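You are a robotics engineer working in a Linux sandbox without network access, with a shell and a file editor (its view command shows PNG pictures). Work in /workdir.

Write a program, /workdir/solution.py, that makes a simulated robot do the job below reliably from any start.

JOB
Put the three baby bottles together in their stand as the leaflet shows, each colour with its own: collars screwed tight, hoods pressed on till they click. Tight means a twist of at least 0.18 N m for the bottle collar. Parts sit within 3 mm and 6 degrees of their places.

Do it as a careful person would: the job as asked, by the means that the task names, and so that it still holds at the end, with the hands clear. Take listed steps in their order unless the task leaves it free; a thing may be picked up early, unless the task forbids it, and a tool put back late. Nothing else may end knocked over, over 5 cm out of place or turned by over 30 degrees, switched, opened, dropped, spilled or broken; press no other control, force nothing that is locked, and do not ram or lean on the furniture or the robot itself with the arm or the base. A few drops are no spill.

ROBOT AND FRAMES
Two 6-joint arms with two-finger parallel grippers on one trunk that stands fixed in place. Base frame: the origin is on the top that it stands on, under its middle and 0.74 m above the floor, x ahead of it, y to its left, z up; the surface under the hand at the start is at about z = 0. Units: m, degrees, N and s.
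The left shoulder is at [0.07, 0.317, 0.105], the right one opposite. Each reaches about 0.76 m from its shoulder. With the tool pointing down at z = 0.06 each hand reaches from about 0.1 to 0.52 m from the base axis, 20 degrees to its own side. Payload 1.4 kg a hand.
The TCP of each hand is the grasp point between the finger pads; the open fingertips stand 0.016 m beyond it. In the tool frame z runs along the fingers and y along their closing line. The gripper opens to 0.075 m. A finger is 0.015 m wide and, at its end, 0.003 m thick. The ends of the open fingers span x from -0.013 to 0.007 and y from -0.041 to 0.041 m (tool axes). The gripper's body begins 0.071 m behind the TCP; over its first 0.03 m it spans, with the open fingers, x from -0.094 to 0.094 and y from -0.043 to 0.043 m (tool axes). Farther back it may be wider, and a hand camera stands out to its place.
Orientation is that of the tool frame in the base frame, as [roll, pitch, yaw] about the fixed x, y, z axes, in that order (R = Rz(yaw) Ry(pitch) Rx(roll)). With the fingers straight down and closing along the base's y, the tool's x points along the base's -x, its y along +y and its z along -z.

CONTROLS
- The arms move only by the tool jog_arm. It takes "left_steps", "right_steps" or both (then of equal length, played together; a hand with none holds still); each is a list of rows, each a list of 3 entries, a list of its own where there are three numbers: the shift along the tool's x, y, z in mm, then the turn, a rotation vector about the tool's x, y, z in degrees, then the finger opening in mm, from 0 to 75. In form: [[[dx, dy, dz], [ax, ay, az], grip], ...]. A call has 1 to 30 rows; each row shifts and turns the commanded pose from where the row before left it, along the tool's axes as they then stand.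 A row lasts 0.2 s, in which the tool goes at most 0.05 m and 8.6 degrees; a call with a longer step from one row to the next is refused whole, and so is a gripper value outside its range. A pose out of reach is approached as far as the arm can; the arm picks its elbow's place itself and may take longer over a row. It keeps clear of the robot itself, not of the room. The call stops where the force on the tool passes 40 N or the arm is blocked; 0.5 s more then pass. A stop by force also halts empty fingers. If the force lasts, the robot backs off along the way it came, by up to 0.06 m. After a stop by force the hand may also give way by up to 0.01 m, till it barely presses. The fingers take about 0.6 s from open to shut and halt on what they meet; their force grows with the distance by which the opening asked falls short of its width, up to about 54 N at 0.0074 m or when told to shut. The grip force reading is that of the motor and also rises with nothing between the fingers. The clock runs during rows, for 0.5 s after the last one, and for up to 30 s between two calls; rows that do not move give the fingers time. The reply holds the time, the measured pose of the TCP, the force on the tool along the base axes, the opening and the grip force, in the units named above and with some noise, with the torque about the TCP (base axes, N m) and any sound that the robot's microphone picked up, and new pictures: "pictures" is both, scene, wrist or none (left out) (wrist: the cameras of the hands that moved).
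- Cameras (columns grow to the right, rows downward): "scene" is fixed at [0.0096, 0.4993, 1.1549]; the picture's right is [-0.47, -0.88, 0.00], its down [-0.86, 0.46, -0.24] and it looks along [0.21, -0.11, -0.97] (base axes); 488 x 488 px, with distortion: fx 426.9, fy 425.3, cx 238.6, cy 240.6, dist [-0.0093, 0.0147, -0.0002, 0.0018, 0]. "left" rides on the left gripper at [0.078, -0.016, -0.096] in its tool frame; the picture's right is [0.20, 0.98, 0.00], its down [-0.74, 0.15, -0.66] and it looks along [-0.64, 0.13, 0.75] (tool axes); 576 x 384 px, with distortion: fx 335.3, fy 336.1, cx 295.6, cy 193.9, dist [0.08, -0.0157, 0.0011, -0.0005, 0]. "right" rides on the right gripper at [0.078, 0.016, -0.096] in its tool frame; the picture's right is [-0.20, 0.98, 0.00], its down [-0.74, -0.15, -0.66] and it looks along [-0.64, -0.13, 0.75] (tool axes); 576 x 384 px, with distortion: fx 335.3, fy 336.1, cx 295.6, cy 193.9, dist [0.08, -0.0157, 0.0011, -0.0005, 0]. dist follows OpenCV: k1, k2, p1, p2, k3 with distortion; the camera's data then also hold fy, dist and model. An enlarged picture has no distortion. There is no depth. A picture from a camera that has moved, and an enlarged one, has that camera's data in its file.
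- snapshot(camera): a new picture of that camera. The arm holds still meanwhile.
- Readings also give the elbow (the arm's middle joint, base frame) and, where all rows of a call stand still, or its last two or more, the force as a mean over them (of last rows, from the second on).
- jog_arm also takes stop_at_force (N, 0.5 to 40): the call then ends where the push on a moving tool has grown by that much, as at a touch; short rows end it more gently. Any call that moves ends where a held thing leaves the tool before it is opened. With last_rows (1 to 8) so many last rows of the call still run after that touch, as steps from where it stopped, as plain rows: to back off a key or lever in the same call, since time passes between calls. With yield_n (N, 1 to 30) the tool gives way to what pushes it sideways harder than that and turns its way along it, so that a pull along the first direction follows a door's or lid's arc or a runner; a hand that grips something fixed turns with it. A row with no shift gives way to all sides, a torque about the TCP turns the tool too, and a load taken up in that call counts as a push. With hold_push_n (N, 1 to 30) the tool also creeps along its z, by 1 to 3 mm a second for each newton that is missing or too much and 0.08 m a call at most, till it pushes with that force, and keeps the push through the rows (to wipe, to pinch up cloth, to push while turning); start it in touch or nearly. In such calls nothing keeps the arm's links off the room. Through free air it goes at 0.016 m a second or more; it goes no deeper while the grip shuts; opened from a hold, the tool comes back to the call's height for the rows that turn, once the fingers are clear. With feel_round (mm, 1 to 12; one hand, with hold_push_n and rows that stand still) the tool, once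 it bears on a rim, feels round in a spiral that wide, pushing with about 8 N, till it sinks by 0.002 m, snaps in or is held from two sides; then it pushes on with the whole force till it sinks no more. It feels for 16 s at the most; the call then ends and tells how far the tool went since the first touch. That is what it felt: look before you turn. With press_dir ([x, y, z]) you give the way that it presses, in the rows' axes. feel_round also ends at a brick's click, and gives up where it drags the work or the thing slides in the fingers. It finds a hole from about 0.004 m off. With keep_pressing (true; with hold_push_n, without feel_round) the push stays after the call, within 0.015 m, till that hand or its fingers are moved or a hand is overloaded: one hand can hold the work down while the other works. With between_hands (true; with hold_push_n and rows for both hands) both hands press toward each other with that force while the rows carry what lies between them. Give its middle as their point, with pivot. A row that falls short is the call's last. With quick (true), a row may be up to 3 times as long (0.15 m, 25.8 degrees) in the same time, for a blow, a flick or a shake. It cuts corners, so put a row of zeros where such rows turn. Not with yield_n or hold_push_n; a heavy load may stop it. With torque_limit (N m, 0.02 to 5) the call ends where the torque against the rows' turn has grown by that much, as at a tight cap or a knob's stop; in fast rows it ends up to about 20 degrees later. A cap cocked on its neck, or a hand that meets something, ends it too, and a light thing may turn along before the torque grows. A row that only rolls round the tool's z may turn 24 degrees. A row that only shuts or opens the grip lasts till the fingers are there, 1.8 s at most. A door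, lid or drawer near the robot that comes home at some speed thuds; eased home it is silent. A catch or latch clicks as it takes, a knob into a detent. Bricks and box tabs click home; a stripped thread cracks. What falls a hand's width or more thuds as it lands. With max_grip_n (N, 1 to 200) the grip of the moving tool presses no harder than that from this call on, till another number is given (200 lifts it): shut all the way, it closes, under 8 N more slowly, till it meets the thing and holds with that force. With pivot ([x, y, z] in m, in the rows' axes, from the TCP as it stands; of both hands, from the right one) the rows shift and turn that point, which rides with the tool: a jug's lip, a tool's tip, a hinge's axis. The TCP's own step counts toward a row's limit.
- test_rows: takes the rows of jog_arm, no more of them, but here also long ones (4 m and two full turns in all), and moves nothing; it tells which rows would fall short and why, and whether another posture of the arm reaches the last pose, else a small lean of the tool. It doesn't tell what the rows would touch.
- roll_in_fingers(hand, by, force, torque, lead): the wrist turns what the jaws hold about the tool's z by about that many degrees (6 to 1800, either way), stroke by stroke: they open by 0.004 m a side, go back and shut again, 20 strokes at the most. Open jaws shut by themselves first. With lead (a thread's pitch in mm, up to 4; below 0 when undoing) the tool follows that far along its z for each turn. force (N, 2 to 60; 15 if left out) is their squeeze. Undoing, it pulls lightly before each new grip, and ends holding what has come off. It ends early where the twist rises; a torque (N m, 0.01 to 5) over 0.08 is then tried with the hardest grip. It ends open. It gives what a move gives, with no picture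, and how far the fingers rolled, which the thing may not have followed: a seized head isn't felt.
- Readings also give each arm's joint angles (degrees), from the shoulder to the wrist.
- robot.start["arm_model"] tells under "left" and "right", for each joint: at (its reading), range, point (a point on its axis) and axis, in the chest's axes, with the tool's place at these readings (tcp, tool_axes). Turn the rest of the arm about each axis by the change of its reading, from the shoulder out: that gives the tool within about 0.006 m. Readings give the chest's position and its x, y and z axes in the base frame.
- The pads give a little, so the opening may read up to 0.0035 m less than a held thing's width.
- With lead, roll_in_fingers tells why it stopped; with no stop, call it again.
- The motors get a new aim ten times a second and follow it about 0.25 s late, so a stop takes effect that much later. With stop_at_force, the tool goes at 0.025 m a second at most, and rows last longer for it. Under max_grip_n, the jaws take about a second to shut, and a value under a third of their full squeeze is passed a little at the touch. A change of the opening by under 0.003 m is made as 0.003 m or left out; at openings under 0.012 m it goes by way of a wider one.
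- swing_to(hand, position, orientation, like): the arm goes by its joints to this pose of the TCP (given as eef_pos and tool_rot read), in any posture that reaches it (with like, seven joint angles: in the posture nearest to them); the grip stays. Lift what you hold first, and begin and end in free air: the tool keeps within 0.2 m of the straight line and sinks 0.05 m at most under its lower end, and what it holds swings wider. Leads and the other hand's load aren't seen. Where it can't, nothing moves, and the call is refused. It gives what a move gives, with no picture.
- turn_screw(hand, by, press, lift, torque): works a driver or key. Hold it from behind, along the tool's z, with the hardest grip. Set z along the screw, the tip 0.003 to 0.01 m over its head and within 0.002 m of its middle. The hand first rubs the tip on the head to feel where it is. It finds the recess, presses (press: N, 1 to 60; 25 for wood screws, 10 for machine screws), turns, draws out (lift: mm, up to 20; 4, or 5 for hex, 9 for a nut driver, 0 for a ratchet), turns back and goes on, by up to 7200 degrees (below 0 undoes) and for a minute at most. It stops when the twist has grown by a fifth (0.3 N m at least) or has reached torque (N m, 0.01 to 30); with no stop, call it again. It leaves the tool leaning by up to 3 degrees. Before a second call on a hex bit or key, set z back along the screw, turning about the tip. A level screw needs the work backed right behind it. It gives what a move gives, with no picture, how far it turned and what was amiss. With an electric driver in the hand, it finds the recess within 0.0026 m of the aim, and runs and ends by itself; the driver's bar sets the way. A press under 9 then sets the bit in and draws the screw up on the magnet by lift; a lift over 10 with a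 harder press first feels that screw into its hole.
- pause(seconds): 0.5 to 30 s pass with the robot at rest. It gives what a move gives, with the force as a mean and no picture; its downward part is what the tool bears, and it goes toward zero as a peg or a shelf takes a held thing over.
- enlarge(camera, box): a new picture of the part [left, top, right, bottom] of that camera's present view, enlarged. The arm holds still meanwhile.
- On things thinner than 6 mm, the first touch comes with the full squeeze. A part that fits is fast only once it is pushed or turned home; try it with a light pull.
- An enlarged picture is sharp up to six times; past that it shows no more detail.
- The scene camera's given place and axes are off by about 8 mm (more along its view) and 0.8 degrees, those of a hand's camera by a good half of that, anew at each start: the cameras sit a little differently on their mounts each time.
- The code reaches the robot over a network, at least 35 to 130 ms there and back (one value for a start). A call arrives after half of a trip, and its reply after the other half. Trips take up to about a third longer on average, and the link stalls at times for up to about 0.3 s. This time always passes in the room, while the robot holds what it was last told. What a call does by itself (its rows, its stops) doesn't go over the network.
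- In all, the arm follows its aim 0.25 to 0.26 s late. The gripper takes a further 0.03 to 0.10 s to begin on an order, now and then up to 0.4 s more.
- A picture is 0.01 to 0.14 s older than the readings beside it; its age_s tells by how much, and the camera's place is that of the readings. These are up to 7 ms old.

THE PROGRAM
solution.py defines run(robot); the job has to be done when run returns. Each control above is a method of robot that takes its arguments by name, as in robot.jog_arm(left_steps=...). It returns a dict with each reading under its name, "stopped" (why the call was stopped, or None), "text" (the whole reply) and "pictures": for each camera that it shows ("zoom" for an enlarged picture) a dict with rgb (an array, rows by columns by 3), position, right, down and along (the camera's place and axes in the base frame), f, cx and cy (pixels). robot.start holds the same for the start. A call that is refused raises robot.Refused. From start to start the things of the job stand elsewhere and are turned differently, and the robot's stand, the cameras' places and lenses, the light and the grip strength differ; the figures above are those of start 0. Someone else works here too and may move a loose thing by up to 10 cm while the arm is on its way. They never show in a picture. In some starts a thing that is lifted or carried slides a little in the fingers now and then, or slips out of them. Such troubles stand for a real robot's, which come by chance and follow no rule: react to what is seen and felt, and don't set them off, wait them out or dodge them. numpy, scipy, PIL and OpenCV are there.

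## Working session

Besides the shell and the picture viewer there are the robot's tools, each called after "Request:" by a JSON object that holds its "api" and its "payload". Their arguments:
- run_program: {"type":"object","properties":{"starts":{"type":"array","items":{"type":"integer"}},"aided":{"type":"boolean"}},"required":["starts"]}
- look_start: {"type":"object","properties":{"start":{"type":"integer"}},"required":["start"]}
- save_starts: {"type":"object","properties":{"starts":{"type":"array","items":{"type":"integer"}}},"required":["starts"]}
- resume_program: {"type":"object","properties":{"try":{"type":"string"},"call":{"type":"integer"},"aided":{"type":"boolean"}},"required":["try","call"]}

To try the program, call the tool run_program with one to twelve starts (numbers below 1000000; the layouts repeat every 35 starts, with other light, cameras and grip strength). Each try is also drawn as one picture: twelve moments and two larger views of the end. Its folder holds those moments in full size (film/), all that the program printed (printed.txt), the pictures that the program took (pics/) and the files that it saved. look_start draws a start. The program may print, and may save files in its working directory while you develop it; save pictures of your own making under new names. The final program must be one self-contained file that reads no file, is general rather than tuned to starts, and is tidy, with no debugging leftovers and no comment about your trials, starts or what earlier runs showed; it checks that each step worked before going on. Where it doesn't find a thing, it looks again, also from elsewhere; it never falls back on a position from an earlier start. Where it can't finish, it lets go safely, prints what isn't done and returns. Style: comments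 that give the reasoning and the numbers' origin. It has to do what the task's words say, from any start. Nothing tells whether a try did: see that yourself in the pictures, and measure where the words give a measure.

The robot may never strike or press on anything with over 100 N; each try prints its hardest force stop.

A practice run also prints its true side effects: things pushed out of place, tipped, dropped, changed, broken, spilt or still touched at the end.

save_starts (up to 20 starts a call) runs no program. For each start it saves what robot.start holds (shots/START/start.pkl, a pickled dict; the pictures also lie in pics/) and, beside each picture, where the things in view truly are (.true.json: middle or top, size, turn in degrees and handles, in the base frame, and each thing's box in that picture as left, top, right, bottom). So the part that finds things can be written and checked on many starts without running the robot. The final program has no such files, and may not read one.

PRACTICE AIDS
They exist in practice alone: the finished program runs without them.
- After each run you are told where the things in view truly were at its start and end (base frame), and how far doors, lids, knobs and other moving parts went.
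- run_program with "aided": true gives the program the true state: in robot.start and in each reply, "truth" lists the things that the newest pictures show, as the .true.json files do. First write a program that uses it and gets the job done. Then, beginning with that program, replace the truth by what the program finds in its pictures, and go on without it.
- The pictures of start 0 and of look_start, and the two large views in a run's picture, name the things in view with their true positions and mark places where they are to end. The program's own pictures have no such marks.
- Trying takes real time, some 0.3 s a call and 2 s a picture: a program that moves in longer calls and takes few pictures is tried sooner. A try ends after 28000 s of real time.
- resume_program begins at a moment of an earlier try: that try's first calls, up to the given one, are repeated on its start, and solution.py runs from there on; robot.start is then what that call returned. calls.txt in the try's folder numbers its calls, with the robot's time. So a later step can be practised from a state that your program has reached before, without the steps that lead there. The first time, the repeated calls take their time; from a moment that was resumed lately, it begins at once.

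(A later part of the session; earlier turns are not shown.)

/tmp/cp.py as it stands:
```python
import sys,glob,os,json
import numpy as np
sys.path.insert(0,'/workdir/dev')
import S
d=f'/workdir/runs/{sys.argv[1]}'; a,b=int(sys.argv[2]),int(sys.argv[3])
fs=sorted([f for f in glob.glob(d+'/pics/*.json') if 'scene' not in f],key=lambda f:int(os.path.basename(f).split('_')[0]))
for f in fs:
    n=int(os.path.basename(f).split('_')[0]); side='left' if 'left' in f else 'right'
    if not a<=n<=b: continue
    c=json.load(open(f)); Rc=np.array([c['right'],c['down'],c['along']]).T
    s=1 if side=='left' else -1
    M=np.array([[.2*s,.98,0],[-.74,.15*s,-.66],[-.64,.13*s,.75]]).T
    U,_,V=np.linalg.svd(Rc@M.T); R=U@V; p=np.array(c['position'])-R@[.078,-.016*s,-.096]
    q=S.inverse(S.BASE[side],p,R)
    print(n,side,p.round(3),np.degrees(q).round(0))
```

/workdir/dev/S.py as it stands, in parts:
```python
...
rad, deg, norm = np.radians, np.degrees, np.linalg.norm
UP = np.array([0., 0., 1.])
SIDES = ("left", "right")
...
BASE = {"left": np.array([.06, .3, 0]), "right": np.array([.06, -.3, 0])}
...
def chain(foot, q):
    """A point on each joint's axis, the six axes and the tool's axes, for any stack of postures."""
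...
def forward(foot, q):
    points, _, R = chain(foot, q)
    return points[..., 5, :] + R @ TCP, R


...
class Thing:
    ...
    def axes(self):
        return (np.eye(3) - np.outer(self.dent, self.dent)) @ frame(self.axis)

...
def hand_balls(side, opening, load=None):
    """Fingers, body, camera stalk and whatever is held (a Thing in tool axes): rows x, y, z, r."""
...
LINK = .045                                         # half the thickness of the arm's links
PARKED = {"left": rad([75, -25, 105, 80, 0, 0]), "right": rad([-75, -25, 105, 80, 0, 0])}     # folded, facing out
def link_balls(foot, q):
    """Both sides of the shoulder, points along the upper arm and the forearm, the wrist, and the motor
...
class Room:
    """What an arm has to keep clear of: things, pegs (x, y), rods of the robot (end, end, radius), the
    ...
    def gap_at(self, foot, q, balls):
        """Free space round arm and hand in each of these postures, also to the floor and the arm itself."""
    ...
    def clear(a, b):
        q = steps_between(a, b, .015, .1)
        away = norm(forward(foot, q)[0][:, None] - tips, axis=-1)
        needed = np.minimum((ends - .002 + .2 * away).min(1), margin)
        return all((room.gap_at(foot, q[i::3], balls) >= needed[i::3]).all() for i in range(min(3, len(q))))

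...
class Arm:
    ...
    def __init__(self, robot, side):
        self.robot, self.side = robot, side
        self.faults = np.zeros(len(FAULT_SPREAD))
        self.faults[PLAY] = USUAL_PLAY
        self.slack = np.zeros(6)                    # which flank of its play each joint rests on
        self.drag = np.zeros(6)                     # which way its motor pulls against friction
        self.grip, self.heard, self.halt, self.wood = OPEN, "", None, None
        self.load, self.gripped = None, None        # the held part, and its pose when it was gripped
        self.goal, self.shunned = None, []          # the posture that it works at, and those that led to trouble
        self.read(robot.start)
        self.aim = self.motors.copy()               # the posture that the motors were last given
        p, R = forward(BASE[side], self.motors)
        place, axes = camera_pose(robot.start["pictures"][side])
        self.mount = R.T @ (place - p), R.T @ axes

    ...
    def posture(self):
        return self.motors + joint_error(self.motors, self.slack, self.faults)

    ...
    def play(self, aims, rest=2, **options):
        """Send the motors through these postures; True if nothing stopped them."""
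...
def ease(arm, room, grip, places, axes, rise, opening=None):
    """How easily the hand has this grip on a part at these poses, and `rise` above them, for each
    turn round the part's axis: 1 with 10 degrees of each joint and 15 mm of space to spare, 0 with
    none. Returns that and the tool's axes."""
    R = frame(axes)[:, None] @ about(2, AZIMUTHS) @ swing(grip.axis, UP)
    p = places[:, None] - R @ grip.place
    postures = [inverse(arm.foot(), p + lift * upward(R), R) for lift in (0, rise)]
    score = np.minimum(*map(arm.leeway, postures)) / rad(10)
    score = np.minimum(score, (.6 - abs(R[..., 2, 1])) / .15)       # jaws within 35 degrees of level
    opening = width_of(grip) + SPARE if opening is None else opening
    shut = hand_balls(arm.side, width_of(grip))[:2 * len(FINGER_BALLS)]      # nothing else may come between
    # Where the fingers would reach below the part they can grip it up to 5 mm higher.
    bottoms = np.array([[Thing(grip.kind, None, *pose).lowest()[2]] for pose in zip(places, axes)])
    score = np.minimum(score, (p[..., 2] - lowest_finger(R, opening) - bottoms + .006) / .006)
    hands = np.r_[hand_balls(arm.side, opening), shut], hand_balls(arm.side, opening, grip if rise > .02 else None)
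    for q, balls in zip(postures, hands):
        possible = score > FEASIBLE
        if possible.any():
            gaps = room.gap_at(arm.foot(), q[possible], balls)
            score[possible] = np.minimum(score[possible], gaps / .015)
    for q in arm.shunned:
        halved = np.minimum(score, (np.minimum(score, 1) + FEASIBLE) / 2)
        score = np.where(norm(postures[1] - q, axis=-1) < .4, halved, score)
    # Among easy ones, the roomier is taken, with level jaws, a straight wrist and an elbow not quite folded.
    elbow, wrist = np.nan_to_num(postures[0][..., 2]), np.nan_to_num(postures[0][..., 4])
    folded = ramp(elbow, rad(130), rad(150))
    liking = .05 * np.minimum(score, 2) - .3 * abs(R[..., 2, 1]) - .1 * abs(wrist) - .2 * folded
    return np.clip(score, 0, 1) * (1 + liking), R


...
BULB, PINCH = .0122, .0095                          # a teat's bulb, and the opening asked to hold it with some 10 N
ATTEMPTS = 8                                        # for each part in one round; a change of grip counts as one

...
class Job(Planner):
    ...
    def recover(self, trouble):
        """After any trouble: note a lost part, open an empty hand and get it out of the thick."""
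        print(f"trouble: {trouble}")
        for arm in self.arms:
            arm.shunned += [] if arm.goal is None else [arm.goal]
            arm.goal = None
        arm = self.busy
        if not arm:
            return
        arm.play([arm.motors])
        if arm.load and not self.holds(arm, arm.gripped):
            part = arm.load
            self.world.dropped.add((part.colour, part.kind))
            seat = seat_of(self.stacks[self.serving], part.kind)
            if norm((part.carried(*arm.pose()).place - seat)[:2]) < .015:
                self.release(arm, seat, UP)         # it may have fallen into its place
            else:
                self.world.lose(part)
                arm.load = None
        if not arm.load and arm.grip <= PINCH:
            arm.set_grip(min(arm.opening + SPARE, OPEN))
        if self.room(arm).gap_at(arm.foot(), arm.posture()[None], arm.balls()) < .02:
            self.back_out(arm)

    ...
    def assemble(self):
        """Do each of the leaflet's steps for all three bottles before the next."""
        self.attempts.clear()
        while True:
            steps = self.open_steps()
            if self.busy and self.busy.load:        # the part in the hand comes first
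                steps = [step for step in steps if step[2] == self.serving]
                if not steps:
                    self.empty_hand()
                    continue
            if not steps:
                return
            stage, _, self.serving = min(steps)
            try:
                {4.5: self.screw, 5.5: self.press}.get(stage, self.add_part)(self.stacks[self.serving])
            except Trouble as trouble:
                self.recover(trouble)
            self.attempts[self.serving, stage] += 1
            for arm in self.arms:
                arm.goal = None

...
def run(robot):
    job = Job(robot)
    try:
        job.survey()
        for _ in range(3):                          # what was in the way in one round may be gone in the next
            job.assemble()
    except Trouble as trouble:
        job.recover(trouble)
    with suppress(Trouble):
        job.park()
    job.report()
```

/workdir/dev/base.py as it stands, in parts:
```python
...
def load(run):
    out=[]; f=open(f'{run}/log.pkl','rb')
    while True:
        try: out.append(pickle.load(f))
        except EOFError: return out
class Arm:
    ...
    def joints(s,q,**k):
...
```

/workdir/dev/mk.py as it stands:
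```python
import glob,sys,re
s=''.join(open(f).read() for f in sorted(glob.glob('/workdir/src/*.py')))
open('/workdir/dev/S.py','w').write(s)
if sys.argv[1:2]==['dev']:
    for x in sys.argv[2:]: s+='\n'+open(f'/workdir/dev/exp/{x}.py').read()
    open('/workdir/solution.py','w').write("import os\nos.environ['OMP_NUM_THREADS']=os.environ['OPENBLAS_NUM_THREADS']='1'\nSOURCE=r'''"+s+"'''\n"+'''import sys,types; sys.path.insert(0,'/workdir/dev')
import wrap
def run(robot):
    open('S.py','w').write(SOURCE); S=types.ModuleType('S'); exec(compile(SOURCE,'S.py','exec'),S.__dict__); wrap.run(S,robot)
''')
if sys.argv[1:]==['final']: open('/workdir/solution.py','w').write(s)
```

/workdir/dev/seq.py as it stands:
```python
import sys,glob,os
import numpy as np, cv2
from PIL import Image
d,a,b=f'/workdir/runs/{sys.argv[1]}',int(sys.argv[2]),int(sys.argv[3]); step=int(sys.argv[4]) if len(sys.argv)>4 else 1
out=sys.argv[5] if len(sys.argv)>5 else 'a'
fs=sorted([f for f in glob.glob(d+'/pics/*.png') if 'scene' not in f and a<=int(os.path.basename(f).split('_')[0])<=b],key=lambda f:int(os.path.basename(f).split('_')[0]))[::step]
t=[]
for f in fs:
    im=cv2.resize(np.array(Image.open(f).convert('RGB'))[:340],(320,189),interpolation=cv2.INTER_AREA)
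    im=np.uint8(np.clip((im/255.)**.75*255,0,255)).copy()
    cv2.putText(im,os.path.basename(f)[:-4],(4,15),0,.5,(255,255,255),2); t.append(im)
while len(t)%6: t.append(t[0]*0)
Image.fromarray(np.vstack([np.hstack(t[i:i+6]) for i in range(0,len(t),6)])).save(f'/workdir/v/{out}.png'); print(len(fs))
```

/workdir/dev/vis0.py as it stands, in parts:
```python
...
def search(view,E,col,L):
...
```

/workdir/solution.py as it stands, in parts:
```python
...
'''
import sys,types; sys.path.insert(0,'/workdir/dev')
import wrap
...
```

Request:
{"api": "run_program", "payload": {"starts": [1]}}

```text
start 1: the program ran to its end; ended at 119 s after 1013 calls; force stops 0; side effects: none; picture: runs/039_start1/film.png
truly, at the start (base frame, m): bottle stand middle [0.311, -0.221, 0.016], turned -153.0 degrees; bottle teat middle [0.202, 0.136, 0.023], turned 79.0 degrees; baby bottle middle [0.455, 0.182, 0.063], turned 14.0 degrees; bottle vent middle [0.325, -0.038, 0.017], turned -119.0 degrees; bottle teat middle [0.392, 0.021, 0.027], turned 151.0 degrees; baby bottle middle [0.206, 0.277, 0.026], turned 4.0 degrees; bottle vent middle [0.465, 0.014, 0.02], turned -56.0 degrees; bottle teat middle [0.53, -0.002, 0.027], turned -52.0 degrees; bottle collar middle [0.48, -0.435, 0.022], turned -71.0 degrees; teat hood middle [0.375, -0.646, 0.032], turned 25.0 degrees; bottle collar middle [0.276, -0.575, 0.022], turned 8.0 degrees; teat hood middle [0.449, -0.54, 0.032], turned 101.0 degrees; bottle collar middle [0.4, -0.426, 0.021], turned -10.0 degrees; teat hood middle [0.185, -0.662, 0.028], turned 166.0 degrees; drying board middle [0.375, 0.085, 0.022], turned -90.0 degrees; yellow towel middle [0.284, 0.496, 0.015], its own corners [[0.179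, 0.369, 0.001], [0.37, 0.378, 0.002], [0.381, 0.619, 0.001], [0.188, 0.613, 0.001]], 33% lying open
truly, at the end (base frame, m): bottle stand middle [0.311, -0.221, 0.016], turned -153.0 degrees; baby bottle middle [0.315, 0.039, 0.063], turned -84.0 degrees; bottle teat middle [0.202, 0.136, 0.023], turned 79.0 degrees; baby bottle middle [0.455, 0.182, 0.063], turned 14.0 degrees; bottle vent middle [0.325, -0.038, 0.017], turned -119.0 degrees; bottle teat middle [0.392, 0.021, 0.027], turned 151.0 degrees; baby bottle middle [0.206, 0.277, 0.026], turned 4.0 degrees; bottle vent middle [0.465, 0.014, 0.02], turned -56.0 degrees; bottle teat middle [0.53, -0.002, 0.027], turned -52.0 degrees; bottle collar middle [0.48, -0.435, 0.022], turned -71.0 degrees; teat hood middle [0.375, -0.646, 0.032], turned 25.0 degrees; bottle collar middle [0.276, -0.575, 0.022], turned 8.0 degrees; teat hood middle [0.449, -0.54, 0.032], turned 101.0 degrees; bottle collar middle [0.4, -0.426, 0.021], turned -10.0 degrees; teat hood middle [0.185, -0.662, 0.028], turned 166.0 degrees; drip dish middle [0.095, 0.465, 0.023], turned -90.0 degrees
END None MB 106 troubles 0 calls 13 robot 119 wall 182 cpu 4
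```

```bash
cd /workdir && cp old/solution_run038.py solution.py; cat > /tmp/g4.py <<'E'
import sys,glob,pickle,re,collections
import numpy as np
sys.path.insert(0,'/workdir/dev')
import S
from S import *
np.set_printoptions(precision=3,suppress=True,linewidth=200)
out=pickle.load(open('/workdir/runs/039_start1/guard.pkl','rb'))
out+=[('left',w,o,t) for w,o,t in pickle.load(open('/workdir/runs/032_start146/guard.pkl','rb'))]
print(collections.Counter((re.search(r'\(row \d+: ([a-z\' ]+)',t) or [0,t[:20]])[1] for s,w,o,t in out[:1000]))
D=[]   # (side, q, op, refused)
for side,way,op,t in out:
    m=re.search(r'fall short: row (\d+)',t); n=int(m.group(1)) if m else 31
    if m and "robot's body" in t.split(';')[0]: D.append((side,way[n],op,1))
    for i in range(max(n-3,1),n): D.append((side,way[i],op,0))
P=[];RAD=[];OLD=[]
for side,q,op,bad in D:
    b=hand_balls(side,op/1000); p,R=forward(BASE[side],q); h=p+b[:,:3]@R.T; l=link_balls(BASE[side],q)
    pts=np.r_[h,l[4:]]; r=np.r_[b[:,3],[LINK]*len(l[4:])]
    own=(np.min([norm(h-l[k],axis=-1) for k in range(5)],0)-.05-b[:,3]).min()
    mast=(norm(pts[:,:2],axis=1)-r-np.where(pts[:,2]<.14+r,.07,.045)).min()
    P.append(pts);RAD.append(r);OLD.append((own,mast))
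P,RAD,OLD=map(np.array,(P,RAD,OLD)); BAD=np.array([d[3] for d in D],bool); SIDE=np.array([d[0]=='left' for d in D])
pickle.dump((D,P,RAD,OLD,BAD,SIDE),open('/tmp/g4.pkl','wb'))
sel=(OLD[:,0]>.012)&(OLD[:,1]>.03)
print(sel.sum(),(BAD&sel).sum())
Q=P.copy(); Q[...,1]=abs(Q[...,1]); Q-=[.06,.3,0]
import matplotlib; matplotlib.use('Agg'); import matplotlib.pyplot as plt
f,ax=plt.subplots(1,3,figsize=(18,6))
# free space: points of accepted postures ; candidates: nearest point of refused ones
free=Q[~BAD][:,:111].reshape(-1,3); fr=RAD[~BAD][:,:111].ravel(); k=fr<.008; free=free[k]
for a,(i,j,m) in zip(ax,[(1,2,abs(free[:,0])<.02),(0,2,abs(abs(free[:,1])-.09)<.02),(0,1,free[:,2]<.04)]):
    a.plot(free[m,i],free[m,j],'g.',ms=1); a.set_aspect('equal'); a.grid(); a.set_xlim(-.22,.22); a.set_ylim(-.22 if j==1 else 0,.22)
plt.tight_layout(); plt.savefig('/workdir/v/c.png',dpi=70)
E
python3 /tmp/g4.py
```

```text
Counter({'every row is in reac': 509, 'the arm would meet the other arm': 262, "the arm would meet the robot's body": 229})
2325 49Traceback (most recent call last):
  File "/tmp/g4.py", line 27, in <module>
    import matplotlib; matplotlib.use('Agg'); import matplotlib.pyplot as plt
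    ^^^^^^^^^^^^^^^^^
ModuleNotFoundError: No module named 'matplotlib'
```

```bash
cd /workdir && cat > /tmp/g5.py <<'E'
import sys,glob,pickle,re,collections,types
import numpy as np
sys.path.insert(0,'/workdir/dev')
import S
from S import *
np.set_printoptions(precision=3,suppress=True,linewidth=200)
out=pickle.load(open('/workdir/runs/039_start1/guard.pkl','rb'))
out+=[('left',w,o,t) for w,o,t in pickle.load(open('/workdir/runs/032_start146/guard.pkl','rb'))]
D=[]
for side,way,op,t in out:
    m=re.search(r'fall short: row (\d+)',t); n=int(m.group(1)) if m else 31
    why=t.split(';')[0]
    if m and "meet" in why: D.append((side,way[n],op,1+('other' in why),n>14))
    for i in range(max(n-3,1),n): D.append((side,way[i],op,0,i>14))
S.guarded=lambda g:g
def room(side):
    o='left' if side=='right' else 'right'
    (joints, axes, _), tip = chain(BASE[o], PARKED[o]), forward(BASE[o], PARKED[o])[0]
    rods = [(0 * UP, UP, .045), (0 * UP, .14 * UP, .07), (joints[4], tip, .1)]
    rods += [(base, base + .1 * UP, LINK) for base in BASE.values()]
    rods += [(joints[1] - .055 * axes[1], joints[1] + .055 * axes[1], .05)]
    rods += [(a, b, .055) for a, b in zip(joints[1:4], joints[2:5])]
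    return Room([],[],rods,(2,-1,1),-2,-1)
RM={s:room(s) for s in SIDES}
P=[];RAD=[];G=[]
for side,q,op,bad,_ in D:
    b=hand_balls(side,op/1000); p,R=forward(BASE[side],q); h=p+b[:,:3]@R.T; l=link_balls(BASE[side],q)
    P.append(np.r_[h,l[4:]]);RAD.append(np.r_[b[:,3],[LINK]*len(l[4:])]); G.append(RM[side].gap_at(BASE[side],q[None],b)[0])
P,RAD,G=map(np.array,(P,RAD,G)); BAD=np.array([d[3] for d in D]); SIDE=np.array([d[0]=='left' for d in D])
pickle.dump((D,P,RAD,G,BAD,SIDE),open('/tmp/g4.pkl','wb'))
bins=[-1,-.02,-.01,0,.005,.01,.015,.02,.025,.03,.034,1]; print(bins)
for k in (0,1,2): print(k,np.histogram(G[BAD==k],bins)[0])
Q=P.copy(); Q[...,1]=abs(Q[...,1]); Q-=[.06,.3,0]
def rod(z0,L,r,x0=0):
    o=np.hypot(Q[...,0]-x0,Q[...,2]-z0)-r; ov=abs(Q[...,1])-L
    return (np.minimum(np.maximum(o,ov),0)+np.hypot(np.maximum(o,0),np.maximum(ov,0))-RAD)[:,:111].min(1)
res=[]
for z0 in (0,.02,.035,.05,.07):
  for L in (.07,.085,.1,.11,.12,.135):
    for r in (.03,.04,.05,.06,.07,.085):
        g=np.minimum(G,rod(z0,L,r)); 
        res.append((((g>.002)&(BAD>0)).sum(),((g<=.002)&(G>.002)&(BAD==0)).sum(),z0,L,r))
print('now missed',((G>.002)&(BAD>0)).sum(),'of',(BAD>0).sum(),'ok accepted',((G>.002)&(BAD==0)).sum())
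best=10**9
for x in sorted(res):
    if x[1]<best: best=x[1]; print(x)
E
python3 /tmp/g5.py
```

```text
[-1, -0.02, -0.01, 0, 0.005, 0.01, 0.015, 0.02, 0.025, 0.03, 0.034, 1]
0 [1085  390  593  339  345  306  282  313  274  148 1625]
1 [306  99  81  26  24  27  16   7   8   1  12]
2 [ 98 118  89  16   6   2   0   0   0   0   0]
now missed 125 of 936 ok accepted 3507
(np.int64(18), np.int64(1304), 0.07, 0.135, 0.085)
(np.int64(19), np.int64(1074), 0.07, 0.12, 0.085)
(np.int64(21), np.int64(946), 0.07, 0.11, 0.085)
(np.int64(24), np.int64(909), 0.05, 0.12, 0.085)
(np.int64(26), np.int64(824), 0.07, 0.12, 0.07)
(np.int64(29), np.int64(670), 0.07, 0.11, 0.07)
(np.int64(35), np.int64(652), 0.07, 0.12, 0.06)
(np.int64(37), np.int64(626), 0.05, 0.1, 0.085)
(np.int64(38), np.int64(562), 0.07, 0.1, 0.07)
(np.int64(39), np.int64(543), 0.07, 0.085, 0.085)
(np.int64(42), np.int64(528), 0.07, 0.12, 0.05)
(np.int64(43), np.int64(507), 0.035, 0.1, 0.085)
(np.int64(49), np.int64(408), 0.05, 0.085, 0.085)
(np.int64(50), np.int64(392), 0.07, 0.12, 0.04)
(np.int64(51), np.int64(354), 0.07, 0.085, 0.07)
(np.int64(58), np.int64(326), 0.035, 0.1, 0.07)
(np.int64(59), np.int64(304), 0.05, 0.11, 0.05)
(np.int64(60), np.int64(299), 0.07, 0.11, 0.04)
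(np.int64(62), np.int64(267), 0.035, 0.135, 0.04)
(np.int64(63), np.int64(263), 0.05, 0.12, 0.04)
(np.int64(64), np.int64(258), 0.07, 0.12, 0.03)
(np.int64(65), np.int64(241), 0.07, 0.085, 0.06)
(np.int64(66), np.int64(223), 0.05, 0.1, 0.05)
(np.int64(68), np.int64(222), 0.07, 0.1, 0.04)
(np.int64(71), np.int64(205), 0.05, 0.11, 0.04)
(np.int64(72), np.int64(200), 0.07, 0.11, 0.03)
(np.int64(74), np.int64(176), 0.035, 0.12, 0.04)
(np.int64(76), np.int64(159), 0.05, 0.12, 0.03)
(np.int64(78), np.int64(143), 0.07, 0.1, 0.03)
(np.int64(79), np.int64(140), 0.05, 0.1, 0.04)
(np.int64(80), np.int64(136), 0.02, 0.135, 0.04)
(np.int64(81), np.int64(134), 0.02, 0.11, 0.05)
(np.int64(83), np.int64(127), 0.05, 0.11, 0.03)
(np.int64(87), np.int64(89), 0, 0.11, 0.06)
(np.int64(90), np.int64(82), 0.02, 0.12, 0.04)
(np.int64(94), np.int64(51), 0.02, 0.11, 0.04)
(np.int64(104), np.int64(27), 0.02, 0.1, 0.04)
(np.int64(112), np.int64(11), 0.02, 0.085, 0.04)
(np.int64(117), np.int64(10), 0, 0.1, 0.05)
(np.int64(120), np.int64(2), 0.02, 0.1, 0.03)
(np.int64(124), np.int64(1), 0, 0.07, 0.05)
(np.int64(125), np.int64(0), 0, 0.07, 0.03)
```

```bash
cd /workdir && cat > /tmp/g6.py <<'E'
import sys,glob,pickle,re,collections,types
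import numpy as np
sys.path.insert(0,'/workdir/dev')
from S import *
np.set_printoptions(precision=3,suppress=True,linewidth=200)
D,P,RAD,G,BAD,SIDE=pickle.load(open('/tmp/g4.pkl','rb'))
Q=P.copy(); Q[...,1]=abs(Q[...,1]); Q-=[.06,.3,0]
def box(h=(.036,.1,.02)):
    o=abs(Q)-h; return np.minimum(o.max(-1),0)+norm(np.maximum(o,0),axis=-1)-RAD
B=box()[:,:111]
for i in np.argsort(-G*(BAD>0))[:70]:
    side,q,op,bad,late=D[i]; j=B[i].argmin()
    print(f'{G[i]:.3f}',bad,side[0],int(op),int(late),forward(BASE[side],q)[0],deg(q).round(),'plate gap',f'{B[i,j]:.3f}',j,Q[i,j])
E
python3 /tmp/g6.py
```

```text
0.035 1 l 10 1 [0.039 0.442 0.065] [ 95. -20. 134.  69.  10.  60.] plate gap 0.044 50 [-0.019  0.134  0.051]
0.035 1 l 10 1 [0.052 0.478 0.036] [138.   9. 140.  65.  33. -77.] plate gap 0.031 37 [-0.059  0.122  0.046]
0.035 1 l 10 1 [0.075 0.165 0.068] [-73. -17. 133.  71.  -3. -50.] plate gap 0.041 2 [ 0.013 -0.126  0.054]
0.035 1 r 29 1 [0.086 0.15  0.049] [ 68.  35.  94.  41. -41.  85.] plate gap 0.034 0 [ 0.026 -0.13   0.039]
0.035 1 l 55 1 [ 0.123 -0.199  0.066] [-76.  23. 103.   6.  26.  23.] plate gap 0.031 50 [ 0.033 -0.103  0.053]
0.035 1 l 29 1 [0.051 0.473 0.03 ] [ 61. -14. 145.  57. -17.  84.] plate gap 0.036 79 [0.031 0.132 0.05 ]
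0.035 1 l 10 1 [0.092 0.447 0.059] [117.  -8. 138.  64.  28. -24.] plate gap 0.046 2 [0.04  0.139 0.047]
0.035 1 r 29 1 [0.11  0.192 0.056] [ 75.  41.  69.  55. -13.  71.] plate gap 0.026 50 [ 0.045 -0.119  0.038]
0.035 1 r 29 1 [0.061 0.157 0.06 ] [ 76.  21. 110.  12. -52. -54.] plate gap 0.037 50 [ 0.002 -0.123  0.051]
0.035 1 r 29 1 [0.105 0.178 0.052] [ 69.  42.  76.  52. -33.  78.] plate gap 0.023 0 [ 0.046 -0.102  0.042]
0.035 1 r 55 1 [0.065 0.144 0.068] [ 70.  42.  79.  65. -44.  86.] plate gap 0.041 0 [ 0.007 -0.127  0.053]
0.034 1 l 55 1 [0.047 0.519 0.048] [ 54. -12. 149.  51. -41. 115.] plate gap 0.039 97 [0.052 0.133 0.063]
0.030 1 l 75 1 [0.079 0.445 0.068] [ 46.  13. 127.  78. -25.  25.] plate gap 0.032 48 [0.02  0.106 0.053]
0.030 1 l 10 1 [0.118 0.453 0.035] [ 91. -32. 150.  52.   7. -68.] plate gap 0.048 30 [0.053 0.138 0.052]
0.029 1 r 29 1 [0.087 0.182 0.045] [ 77.  23. 109.   1. -32.  -7.] plate gap 0.010 50 [ 0.036 -0.107  0.029]
0.028 1 l 10 1 [ 0.096 -0.182  0.056] [-79.  29.  90.  41.   5. -96.] plate gap 0.024 49 [ 0.038 -0.107  0.045]
0.027 1 l 75 1 [0.14  0.377 0.038] [ 55.  20. 125.  81.  -5. -53.] plate gap 0.029 0 [0.04 0.07 0.05]
0.027 1 l 75 1 [ 0.099 -0.199  0.039] [-77.  31.  94.  20.  35.  39.] plate gap 0.017 49 [ 0.002 -0.116  0.03 ]
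0.027 1 r 75 1 [0.214 0.153 0.024] [79. 47. 63. 67. 35. 88.] plate gap 0.021 108 [ 0.033 -0.111  0.058]
0.027 1 l 10 1 [-0.121  0.252  0.061] [-128.  -10.  139.   62.   56.   71.] plate gap 0.032 108 [-0.058 -0.09   0.066]
0.025 1 l 10 1 [0.082 0.2   0.057] [-64.  -9. 134.  79.  -6. -70.] plate gap 0.020 48 [ 0.027 -0.1    0.041]
0.025 1 r 10 1 [0.142 0.234 0.054] [ 73.  54.  48.  55. -34. -18.] plate gap 0.039 2 [ 0.07  -0.065  0.043]
0.023 1 l 10 1 [0.027 0.156 0.071] [-86. -26. 137.  70.  -0. -76.] plate gap 0.050 2 [-0.036 -0.136  0.057]
0.022 1 l 75 1 [-0.055  0.504  0.072] [ 84. -21. 150.  24. -57.  -4.] plate gap 0.030 108 [-0.03   0.105  0.069]
0.021 1 l 10 0 [0.082 0.189 0.092] [-53. -28. 134.  79.   5. -55.] plate gap 0.056 0 [ 0.025 -0.104  0.078]
0.021 1 l 10 1 [0.13  0.39  0.097] [ 73. -36. 135.  80.  -1. -73.] plate gap 0.066 0 [0.062 0.088 0.083]
0.020 1 l 10 1 [0.166 0.333 0.092] [ 36. -31. 135.  77.   1. -51.] plate gap 0.084 2 [0.099 0.029 0.077]
0.020 1 l 55 1 [ 0.083 -0.196  0.052] [-80.  29.  91.  30.   7. -67.] plate gap 0.019 0 [ 0.035 -0.12   0.026]
0.020 1 l 55 1 [0.045 0.436 0.072] [ 82. -29. 138.  68.   1.  56.] plate gap 0.036 50 [-0.005  0.109  0.056]
0.017 1 l 10 0 [0.127 0.384 0.09 ] [ 33. -33. 136.  76.  -1.  47.] plate gap 0.060 50 [0.061 0.079 0.076]
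0.017 1 l 10 1 [0.19  0.384 0.082] [ 10. -32. 138.  75.  -6. 111.] plate gap 0.097 48 [0.122 0.081 0.067]
0.016 1 l 10 1 [0.188 0.275 0.096] [-39. -45. 140.  76.  -6.  84.] plate gap 0.103 55 [ 0.116 -0.032  0.089]
0.016 1 l 29 1 [0.16  0.405 0.087] [ 59. -50. 144.  69.  -4. -93.] plate gap 0.071 3 [0.086 0.098 0.073]
0.016 1 l 10 1 [-0.145 -0.127  0.545] [-122.    0.   73.   -6.  -17.   -1.] plate gap 0.456 108 [-0.218 -0.242  0.435]
0.016 1 l 10 1 [0.149 0.347 0.089] [ 23. -33. 135.  78.   9.  54.] plate gap 0.070 50 [0.083 0.041 0.074]
0.016 1 l 55 1 [0.213 0.427 0.058] [  69.  -47.  159.   45.   21. -107.] plate gap 0.035 42 [0.054 0.089 0.064]
0.016 1 l 29 1 [0.161 0.258 0.052] [-11. -22. 140.  70.  -5. -52.] plate gap 0.053 2 [ 0.086 -0.031  0.04 ]
0.016 1 l 75 1 [ 0.05  -0.199  0.096] [-80.  19. 110.   3.  20. -83.] plate gap 0.038 0 [-0.008 -0.115  0.056]
0.016 1 l 10 0 [0.104 0.387 0.128] [ 78. -50. 132.  85.  -6. -71.] plate gap 0.091 2 [0.044 0.082 0.112]
0.016 1 l 75 1 [0.017 0.132 0.093] [-43.  -5. 150.  62.  62. -13.] plate gap 0.025 43 [ 0.037 -0.129  0.044]
0.016 1 r 55 1 [0.071 0.165 0.048] [ 78.  24. 103.  28. -45. -91.] plate gap 0.027 50 [ 0.01  -0.102  0.048]
0.015 1 l 10 0 [0.077 0.201 0.114] [-101.  -32.  130.   83.   -2.   46.] plate gap 0.078 48 [ 0.01  -0.096  0.099]
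0.015 1 l 55 1 [ 0.048 -0.163  0.078] [-78.  29.  89.  33.  44.  13.] plate gap 0.038 2 [ 0.002 -0.123  0.052]
0.015 1 l 10 1 [0.05  0.193 0.092] [-61. -24. 135.  77.  16. -22.] plate gap 0.054 0 [-0.007 -0.105  0.075]
0.015 1 l 55 1 [0.141 0.406 0.037] [ 70. -25. 144.  60.   2. -54.] plate gap 0.015 7 [0.049 0.1   0.031]
0.014 1 l 75 1 [0.047 0.182 0.072] [-91. -27. 137.  69.  -3. -29.] plate gap 0.038 2 [ 0.02  -0.095  0.059]
0.014 1 l 29 1 [0.077 0.435 0.088] [126. -27. 140.  77.  19. -71.] plate gap 0.056 0 [0.022 0.119 0.074]
0.014 1 l 75 1 [0.093 0.153 0.072] [-82. -32. 139.  69.  11.  91.] plate gap 0.033 50 [ 0.03  -0.109  0.054]
0.014 1 l 29 1 [0.082 0.176 0.088] [-122.  -20.  137.   81.  -16.   70.] plate gap 0.055 48 [ 0.026 -0.105  0.076]
0.014 1 l 10 1 [0.177 0.278 0.105] [-48. -43. 139.  75. -15.  44.] plate gap 0.104 48 [ 0.115 -0.026  0.089]
0.014 1 l 29 1 [0.188 0.36  0.051] [ 43. -32. 144.  68.  -0. -97.] plate gap 0.069 25 [0.089 0.066 0.072]
0.013 1 l 10 1 [0.051 0.456 0.109] [ 43. -23. 139.  81. -30.  79.] plate gap 0.088 60 [-0.001  0.137  0.102]
0.013 1 l 10 0 [0.03  0.408 0.1  ] [ 73. -40. 137.  78.  -8.  58.] plate gap 0.063 48 [-0.025  0.105  0.085]
0.013 1 l 10 0 [0.182 0.336 0.108] [ 55. -48. 140.  78.  13. -76.] plate gap 0.106 12 [0.104 0.046 0.105]
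0.013 1 l 10 1 [0.02  0.46  0.055] [106. -56. 155.  49.  14.  60.] plate gap 0.057 78 [-0.035  0.14   0.067]
0.013 1 l 55 1 [ 0.146 -0.236  0.025] [-75.  48.  63.  40.  19.  -2.] plate gap 0.017 50 [ 0.054 -0.056  0.019]
0.013 1 l 10 1 [0.054 0.164 0.072] [-120.   -7.  131.   74.  -12.   39.] plate gap 0.045 48 [-0.008 -0.129  0.057]
0.013 1 l 10 0 [0.18  0.235 0.127] [ 15. -45. 137.  84.  18. -96.] plate gap 0.119 0 [ 0.115 -0.067  0.112]
0.012 1 l 75 1 [0.047 0.153 0.074] [-110.  -30.  138.   70.    2.   81.] plate gap 0.038 48 [-0.011 -0.108  0.059]
0.012 1 r 55 1 [0.095 0.224 0.058] [ 74.  42.  73.  35. -48. -35.] plate gap 0.022 50 [ 0.049 -0.053  0.039]
0.012 1 l 10 1 [0.136 0.161 0.049] [ -6.  11. 143.  73.  35. -80.] plate gap 0.042 18 [ 0.07  -0.11   0.047]
0.012 1 l 10 1 [0.062 0.427 0.079] [113. -13. 132.  73.  16.  -9.] plate gap 0.047 2 [0.004 0.119 0.065]
0.012 1 l 29 1 [0.094 0.412 0.104] [ 41. -35. 135.  83.  -7.  81.] plate gap 0.068 48 [0.026 0.097 0.09 ]
0.011 1 l 10 1 [0.131 0.141 0.078] [-16.  -9. 143.  73.  36. -85.] plate gap 0.066 25 [ 0.073 -0.118  0.078]
0.011 1 l 29 0 [0.119 0.216 0.13 ] [-72. -51. 132.  83.   4.  68.] plate gap 0.092 50 [ 0.053 -0.073  0.112]
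0.011 2 l 75 0 [ 0.159 -0.212  0.347] [-77.   8.  79.  17.  16.  35.] plate gap 0.290 108 [ 0.134 -0.202  0.294]
0.011 1 l 10 0 [0.089 0.203 0.079] [-41. -20. 137.  76.  12. -26.] plate gap 0.042 0 [ 0.031 -0.092  0.063]
0.011 1 l 10 1 [0.073 0.448 0.07 ] [ 34. -20. 146.  64. -34.  38.] plate gap 0.051 73 [0.049 0.129 0.066]
0.010 1 l 75 1 [0.099 0.44  0.049] [ 72. -27. 141.  67. -17. -95.] plate gap 0.012 2 [0.031 0.102 0.033]
0.010 2 l 10 1 [ 0.061 -0.145  0.353] [-74.  -5.  99.   4.  56.  41.] plate gap 0.275 108 [ 0.095 -0.214  0.284]
```

```bash
cd /workdir && cat > /tmp/g7.py <<'E'
import sys,pickle
import numpy as np
sys.path.insert(0,'/workdir/dev')
from S import *
np.set_printoptions(precision=0,suppress=True,linewidth=200)
D,P,RAD,G,BAD,SIDE=pickle.load(open('/tmp/g4.pkl','rb'))
Q=P.copy(); Q[...,1]=abs(Q[...,1]); Q-=[.06,.3,0]; Q=abs(Q)
tips=Q[BAD==0][:,:96].reshape(-1,3)
ys=np.arange(0,.17,.02); zs=[0,.015,.03,.045,.06,.075,.09]
print('least |x| (mm) of accepted finger balls; rows z, columns |y|',(ys*1000))
for z0,z1 in zip(zs,zs[1:]):
    print(int(z0*1000),np.array([1000*tips[(tips[:,2]>=z0)&(tips[:,2]<z1)&(tips[:,1]>=y)&(tips[:,1]<y+.02),0].min(initial=.999) for y in ys]))
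def rod(z0,L,r,x0=0):
    o=np.hypot(Q[...,0]-x0,Q[...,2]-z0)-r; ov=abs(Q[...,1])-L
    return (np.minimum(np.maximum(o,ov),0)+np.hypot(np.maximum(o,0),np.maximum(ov,0))-RAD)[:,:111].min(1)
bins=[-1,-.02,-.01,0,.005,.01,.015,.02,.025,.03,.04,.05]
for a in ((0,.1,.05),(0,.11,.055),(0,.11,.06),(.02,.11,.04),(.02,.105,.045)):
    g=rod(*a); s=(G>.015); print(a); print(np.histogram(g[s&(BAD==0)],bins)[0]); print(np.histogram(g[s&(BAD>0)],bins)[0])
E
python3 /tmp/g7.py; cat dev/plan3.py; python3 /tmp/cp.py 038_start2014 500 760 | awk '{print $1}' | tr '\n' ' '
```

```text
least |x| (mm) of accepted finger balls; rows z, columns |y| [  0.  20.  40.  60.  80. 100. 120. 140. 160.]
0 [ 83.  99. 102.  75.  65.  20.   3.   0.   1.]
15 [80. 65. 54. 41. 39. 32.  2.  0.  0.]
30 [69. 62. 49. 42. 39.  6.  2.  0.  0.]
45 [67. 55. 35. 11.  0.  0.  0.  0.  0.]
60 [64. 33.  4.  0.  0.  0.  0.  0.  0.]
75 [59. 34.  4.  0.  0.  0.  0.  0.  0.]
(0, 0.1, 0.05)
[  0   0   4  11  18  26  47  51  60 116 115]
[0 0 1 4 6 5 3 7 2 5 3]
(0, 0.11, 0.055)
[  0   0  24  22  46  52  56  55  69 120 154]
[0 1 7 7 3 6 3 2 4 1 3]
(0, 0.11, 0.06)
[  0   4  38  27  60  58  55  59  64 132 165]
[ 0  2 10  6  3  5  2  3  2  3  2]
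(0.02, 0.11, 0.04)
[  0   0  20  26  31  52  45  55  67 114 140]
[0 1 9 5 4 5 4 2 2 2 3]
(0.02, 0.105, 0.045)
[  0   0  33  18  39  45  53  53  53 121 165]
[0 3 7 5 5 4 3 1 4 3 2]
"plans for all parts of all true layouts"
import sys; sys.path.insert(0,'/workdir/dev')
from plan2 import *
from multiprocessing import Pool
def one(s):
    out={}
    for kind in PARTS:
        for i,c in enumerate(COLOURS):
            j=job_of(s); fill(j,kind); ts=[t for t in j.world.things if t.kind==kind and not t.seated]
            if len(ts)<=i: continue
            try: out[s,kind,i]=chain_of(j,ts[i],j.stacks[c])
            except Trouble as e: out[s,kind,i]=[str(e)]
            if kind=='hood':
                try: a,g,az=j.choose_stroke(j.stacks[c]); out[s,'screw',i]=[f'seat{deg(az[0]-az[2])/100:.1f}']
                except Trouble: out[s,'screw',i]=['NOROOM']
    return out
if __name__=='__main__':
    with Pool(2) as P: O={k:v for o in P.map(one,range(35),1) for k,v in o.items()}
    pickle.dump(O,open(f'/tmp/plan3_{sys.argv[1]}.pkl','wb'))
    old=pickle.load(open(f'/tmp/plan3_{sys.argv[2]}.pkl','rb')) if sys.argv[2:] else {}
    bad=lambda v: not v[-1].startswith('seat') or float(v[-1][4:])<.45 or len(v)>4
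    print(len(O),'relays',sum(len(v)>2 for v in O.values()))
    for k,v in O.items():
        if bad(v) or k in old and bad(old[k]): print(k,*v,'   was' if old else '',*old.get(k,[]))
505 514 524 533 544 554 565 570 573 582 592 601 610 621 630 638 642 645 655 665 674 684 693 701 709 713 717 724 733 738 740 743 747 749 753 755 759 
```

```bash
cd /workdir && cat > /tmp/e1.py <<'E'
import sys; sys.path.insert(0,'dev'); from ed import *
sub('50',"""        rods += [(base, base + .1 * UP, LINK) for base in BASE.values()]
""","""        for base in BASE.values():                  # each arm's post, and its foot plate with the guard's margin
            rods += [(base, base + .1 * UP, LINK), (base - [0, .1, 0], base + [0, .1, 0], .05)]
""")
sub('45',"""        self.goal, self.shunned = None, []          # the posture that it works at, and those that led to trouble
""","""        self.goal, self.shunned = None, []          # the posture that it works at, and those that led to trouble
        self.barred = []                            # postures beyond which the robot's guard would not let it go
""")
sub('47',"""        score = np.where(norm(postures[1] - q, axis=-1) < .4, halved, score)
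""","""        score = np.where(norm(postures[1] - q, axis=-1) < .4, halved, score)
    for q in arm.barred:
        score = np.where((norm(postures - q, axis=-1) < .3).any(0), 0, score)
""")
sub('60',"""        arm.play([arm.motors])
""","""        # The guard would refuse the same grip again. Seats can't be moved, so the way to them is not barred.
        if arm.halt == "out of reach" and not arm.load:
            arm.barred.append(arm.posture())
        arm.play([arm.motors])
""")
sub('60',"""ATTEMPTS = 8                                        # for each part in one round; a change of grip counts as one""",
"""ATTEMPTS = 24                                       # for each part in one round; a change of grip counts as one""")
sub('60',"""        \"\"\"Do each of the leaflet's steps for all three bottles before the next.\"\"\"
        self.attempts.clear()
""","""        \"\"\"Do each of the leaflet's steps for all three bottles before the next. Only a part that
        has used up its attempts is passed over.\"\"\"
        self.attempts.clear()
        for arm in self.arms:
            arm.barred.clear()
""")
sub('60',"for _ in range(3):                          # what was in the way","for _ in range(2):                          # what was in the way")
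E
python3 /tmp/e1.py && python3 dev/mk.py && grep -n "barred\|shunned" dev/*.py dev/exp/*.py | grep -v "^dev/S.py"; cat dev/plan2.py | head -50; ls /tmp/plan3_*; python3 dev/seq.py 038_start2014 490 760 1 c
```

```text
"plans for dropped parts: how many picks till seated"
import sys; sys.path.insert(0,'/workdir/dev')
from plan import *
def fill(j,kind):
    for t in [t for t in j.world.things if t.kind in PARTS[:PARTS.index(kind)]]: j.world.remove(t)
    for c,s in j.stacks.items():
        for k in PARTS[:PARTS.index(kind)]:
            t=Thing(k,c,seat_of(s,k),UP); t.seated=True; j.world.add(t,.001,.01); s.append(t)
def chain_of(j,t,stack):
    out=[]
    for i in range(6):
        try: arm,grip,R=j.choose_grip(t,stack)
        except (Trouble,TypeError): return out+['NOGRIP']
        sc=j.seating(arm,grip,stack)[0]; out.append(f'{arm.side[0]}{lean_of(grip):.0f}h{1000*height_of(grip):.0f}')
        if sc>=FEASIBLE: return out+[f'seat{sc:.1f}']
        w,place,axis,R=j.relay(arm,grip,t,j.relays(t,stack))
        if w<=0: return out+['NOPLACE']
        out.append(f'>{deg(np.arccos(axis[2])):.0f}'); t.place,t.axis=place.copy(),axis.copy()
        if axis[2]>.5: t.place[2],t.axis=0,UP
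    return out+['LOOP']
if __name__=='__main__':
  kind,tilt=sys.argv[1],float(sys.argv[2]); rng=np.random.default_rng(1)
  for s in map(int,sys.argv[3:]):
    j=job_of(s); fill(j,kind); t=[t for t in j.world.things if t.kind==kind][0]; stack=j.stacks[t.colour]
    while True:
        p=np.r_[rng.uniform(.15,.48),stack[0].place[1]+rng.uniform(-.35,.35),0]
        if min(norm((o.middle()-p)[:2]) for o in j.world.things if o is not t)>.075 and min(norm(p-b) for b in BASE.values())>.14: break
    t.axis=about(2,rng.uniform(0,6.3))@about(1,rad(tilt))@UP; t.place=p; t.place=p-t.lowest()[2]*UP; t0=time.time()
    print(s,p[:2],t.axis,*chain_of(j,t,stack),f'{time.time()-t0:.0f}s',flush=True)
/tmp/plan3_a.pkl
/tmp/plan3_b.pkl
/tmp/plan3_before11.pkl
/tmp/plan3_c.pkl
/tmp/plan3_d.pkl
/tmp/plan3_root.pkl
38
```

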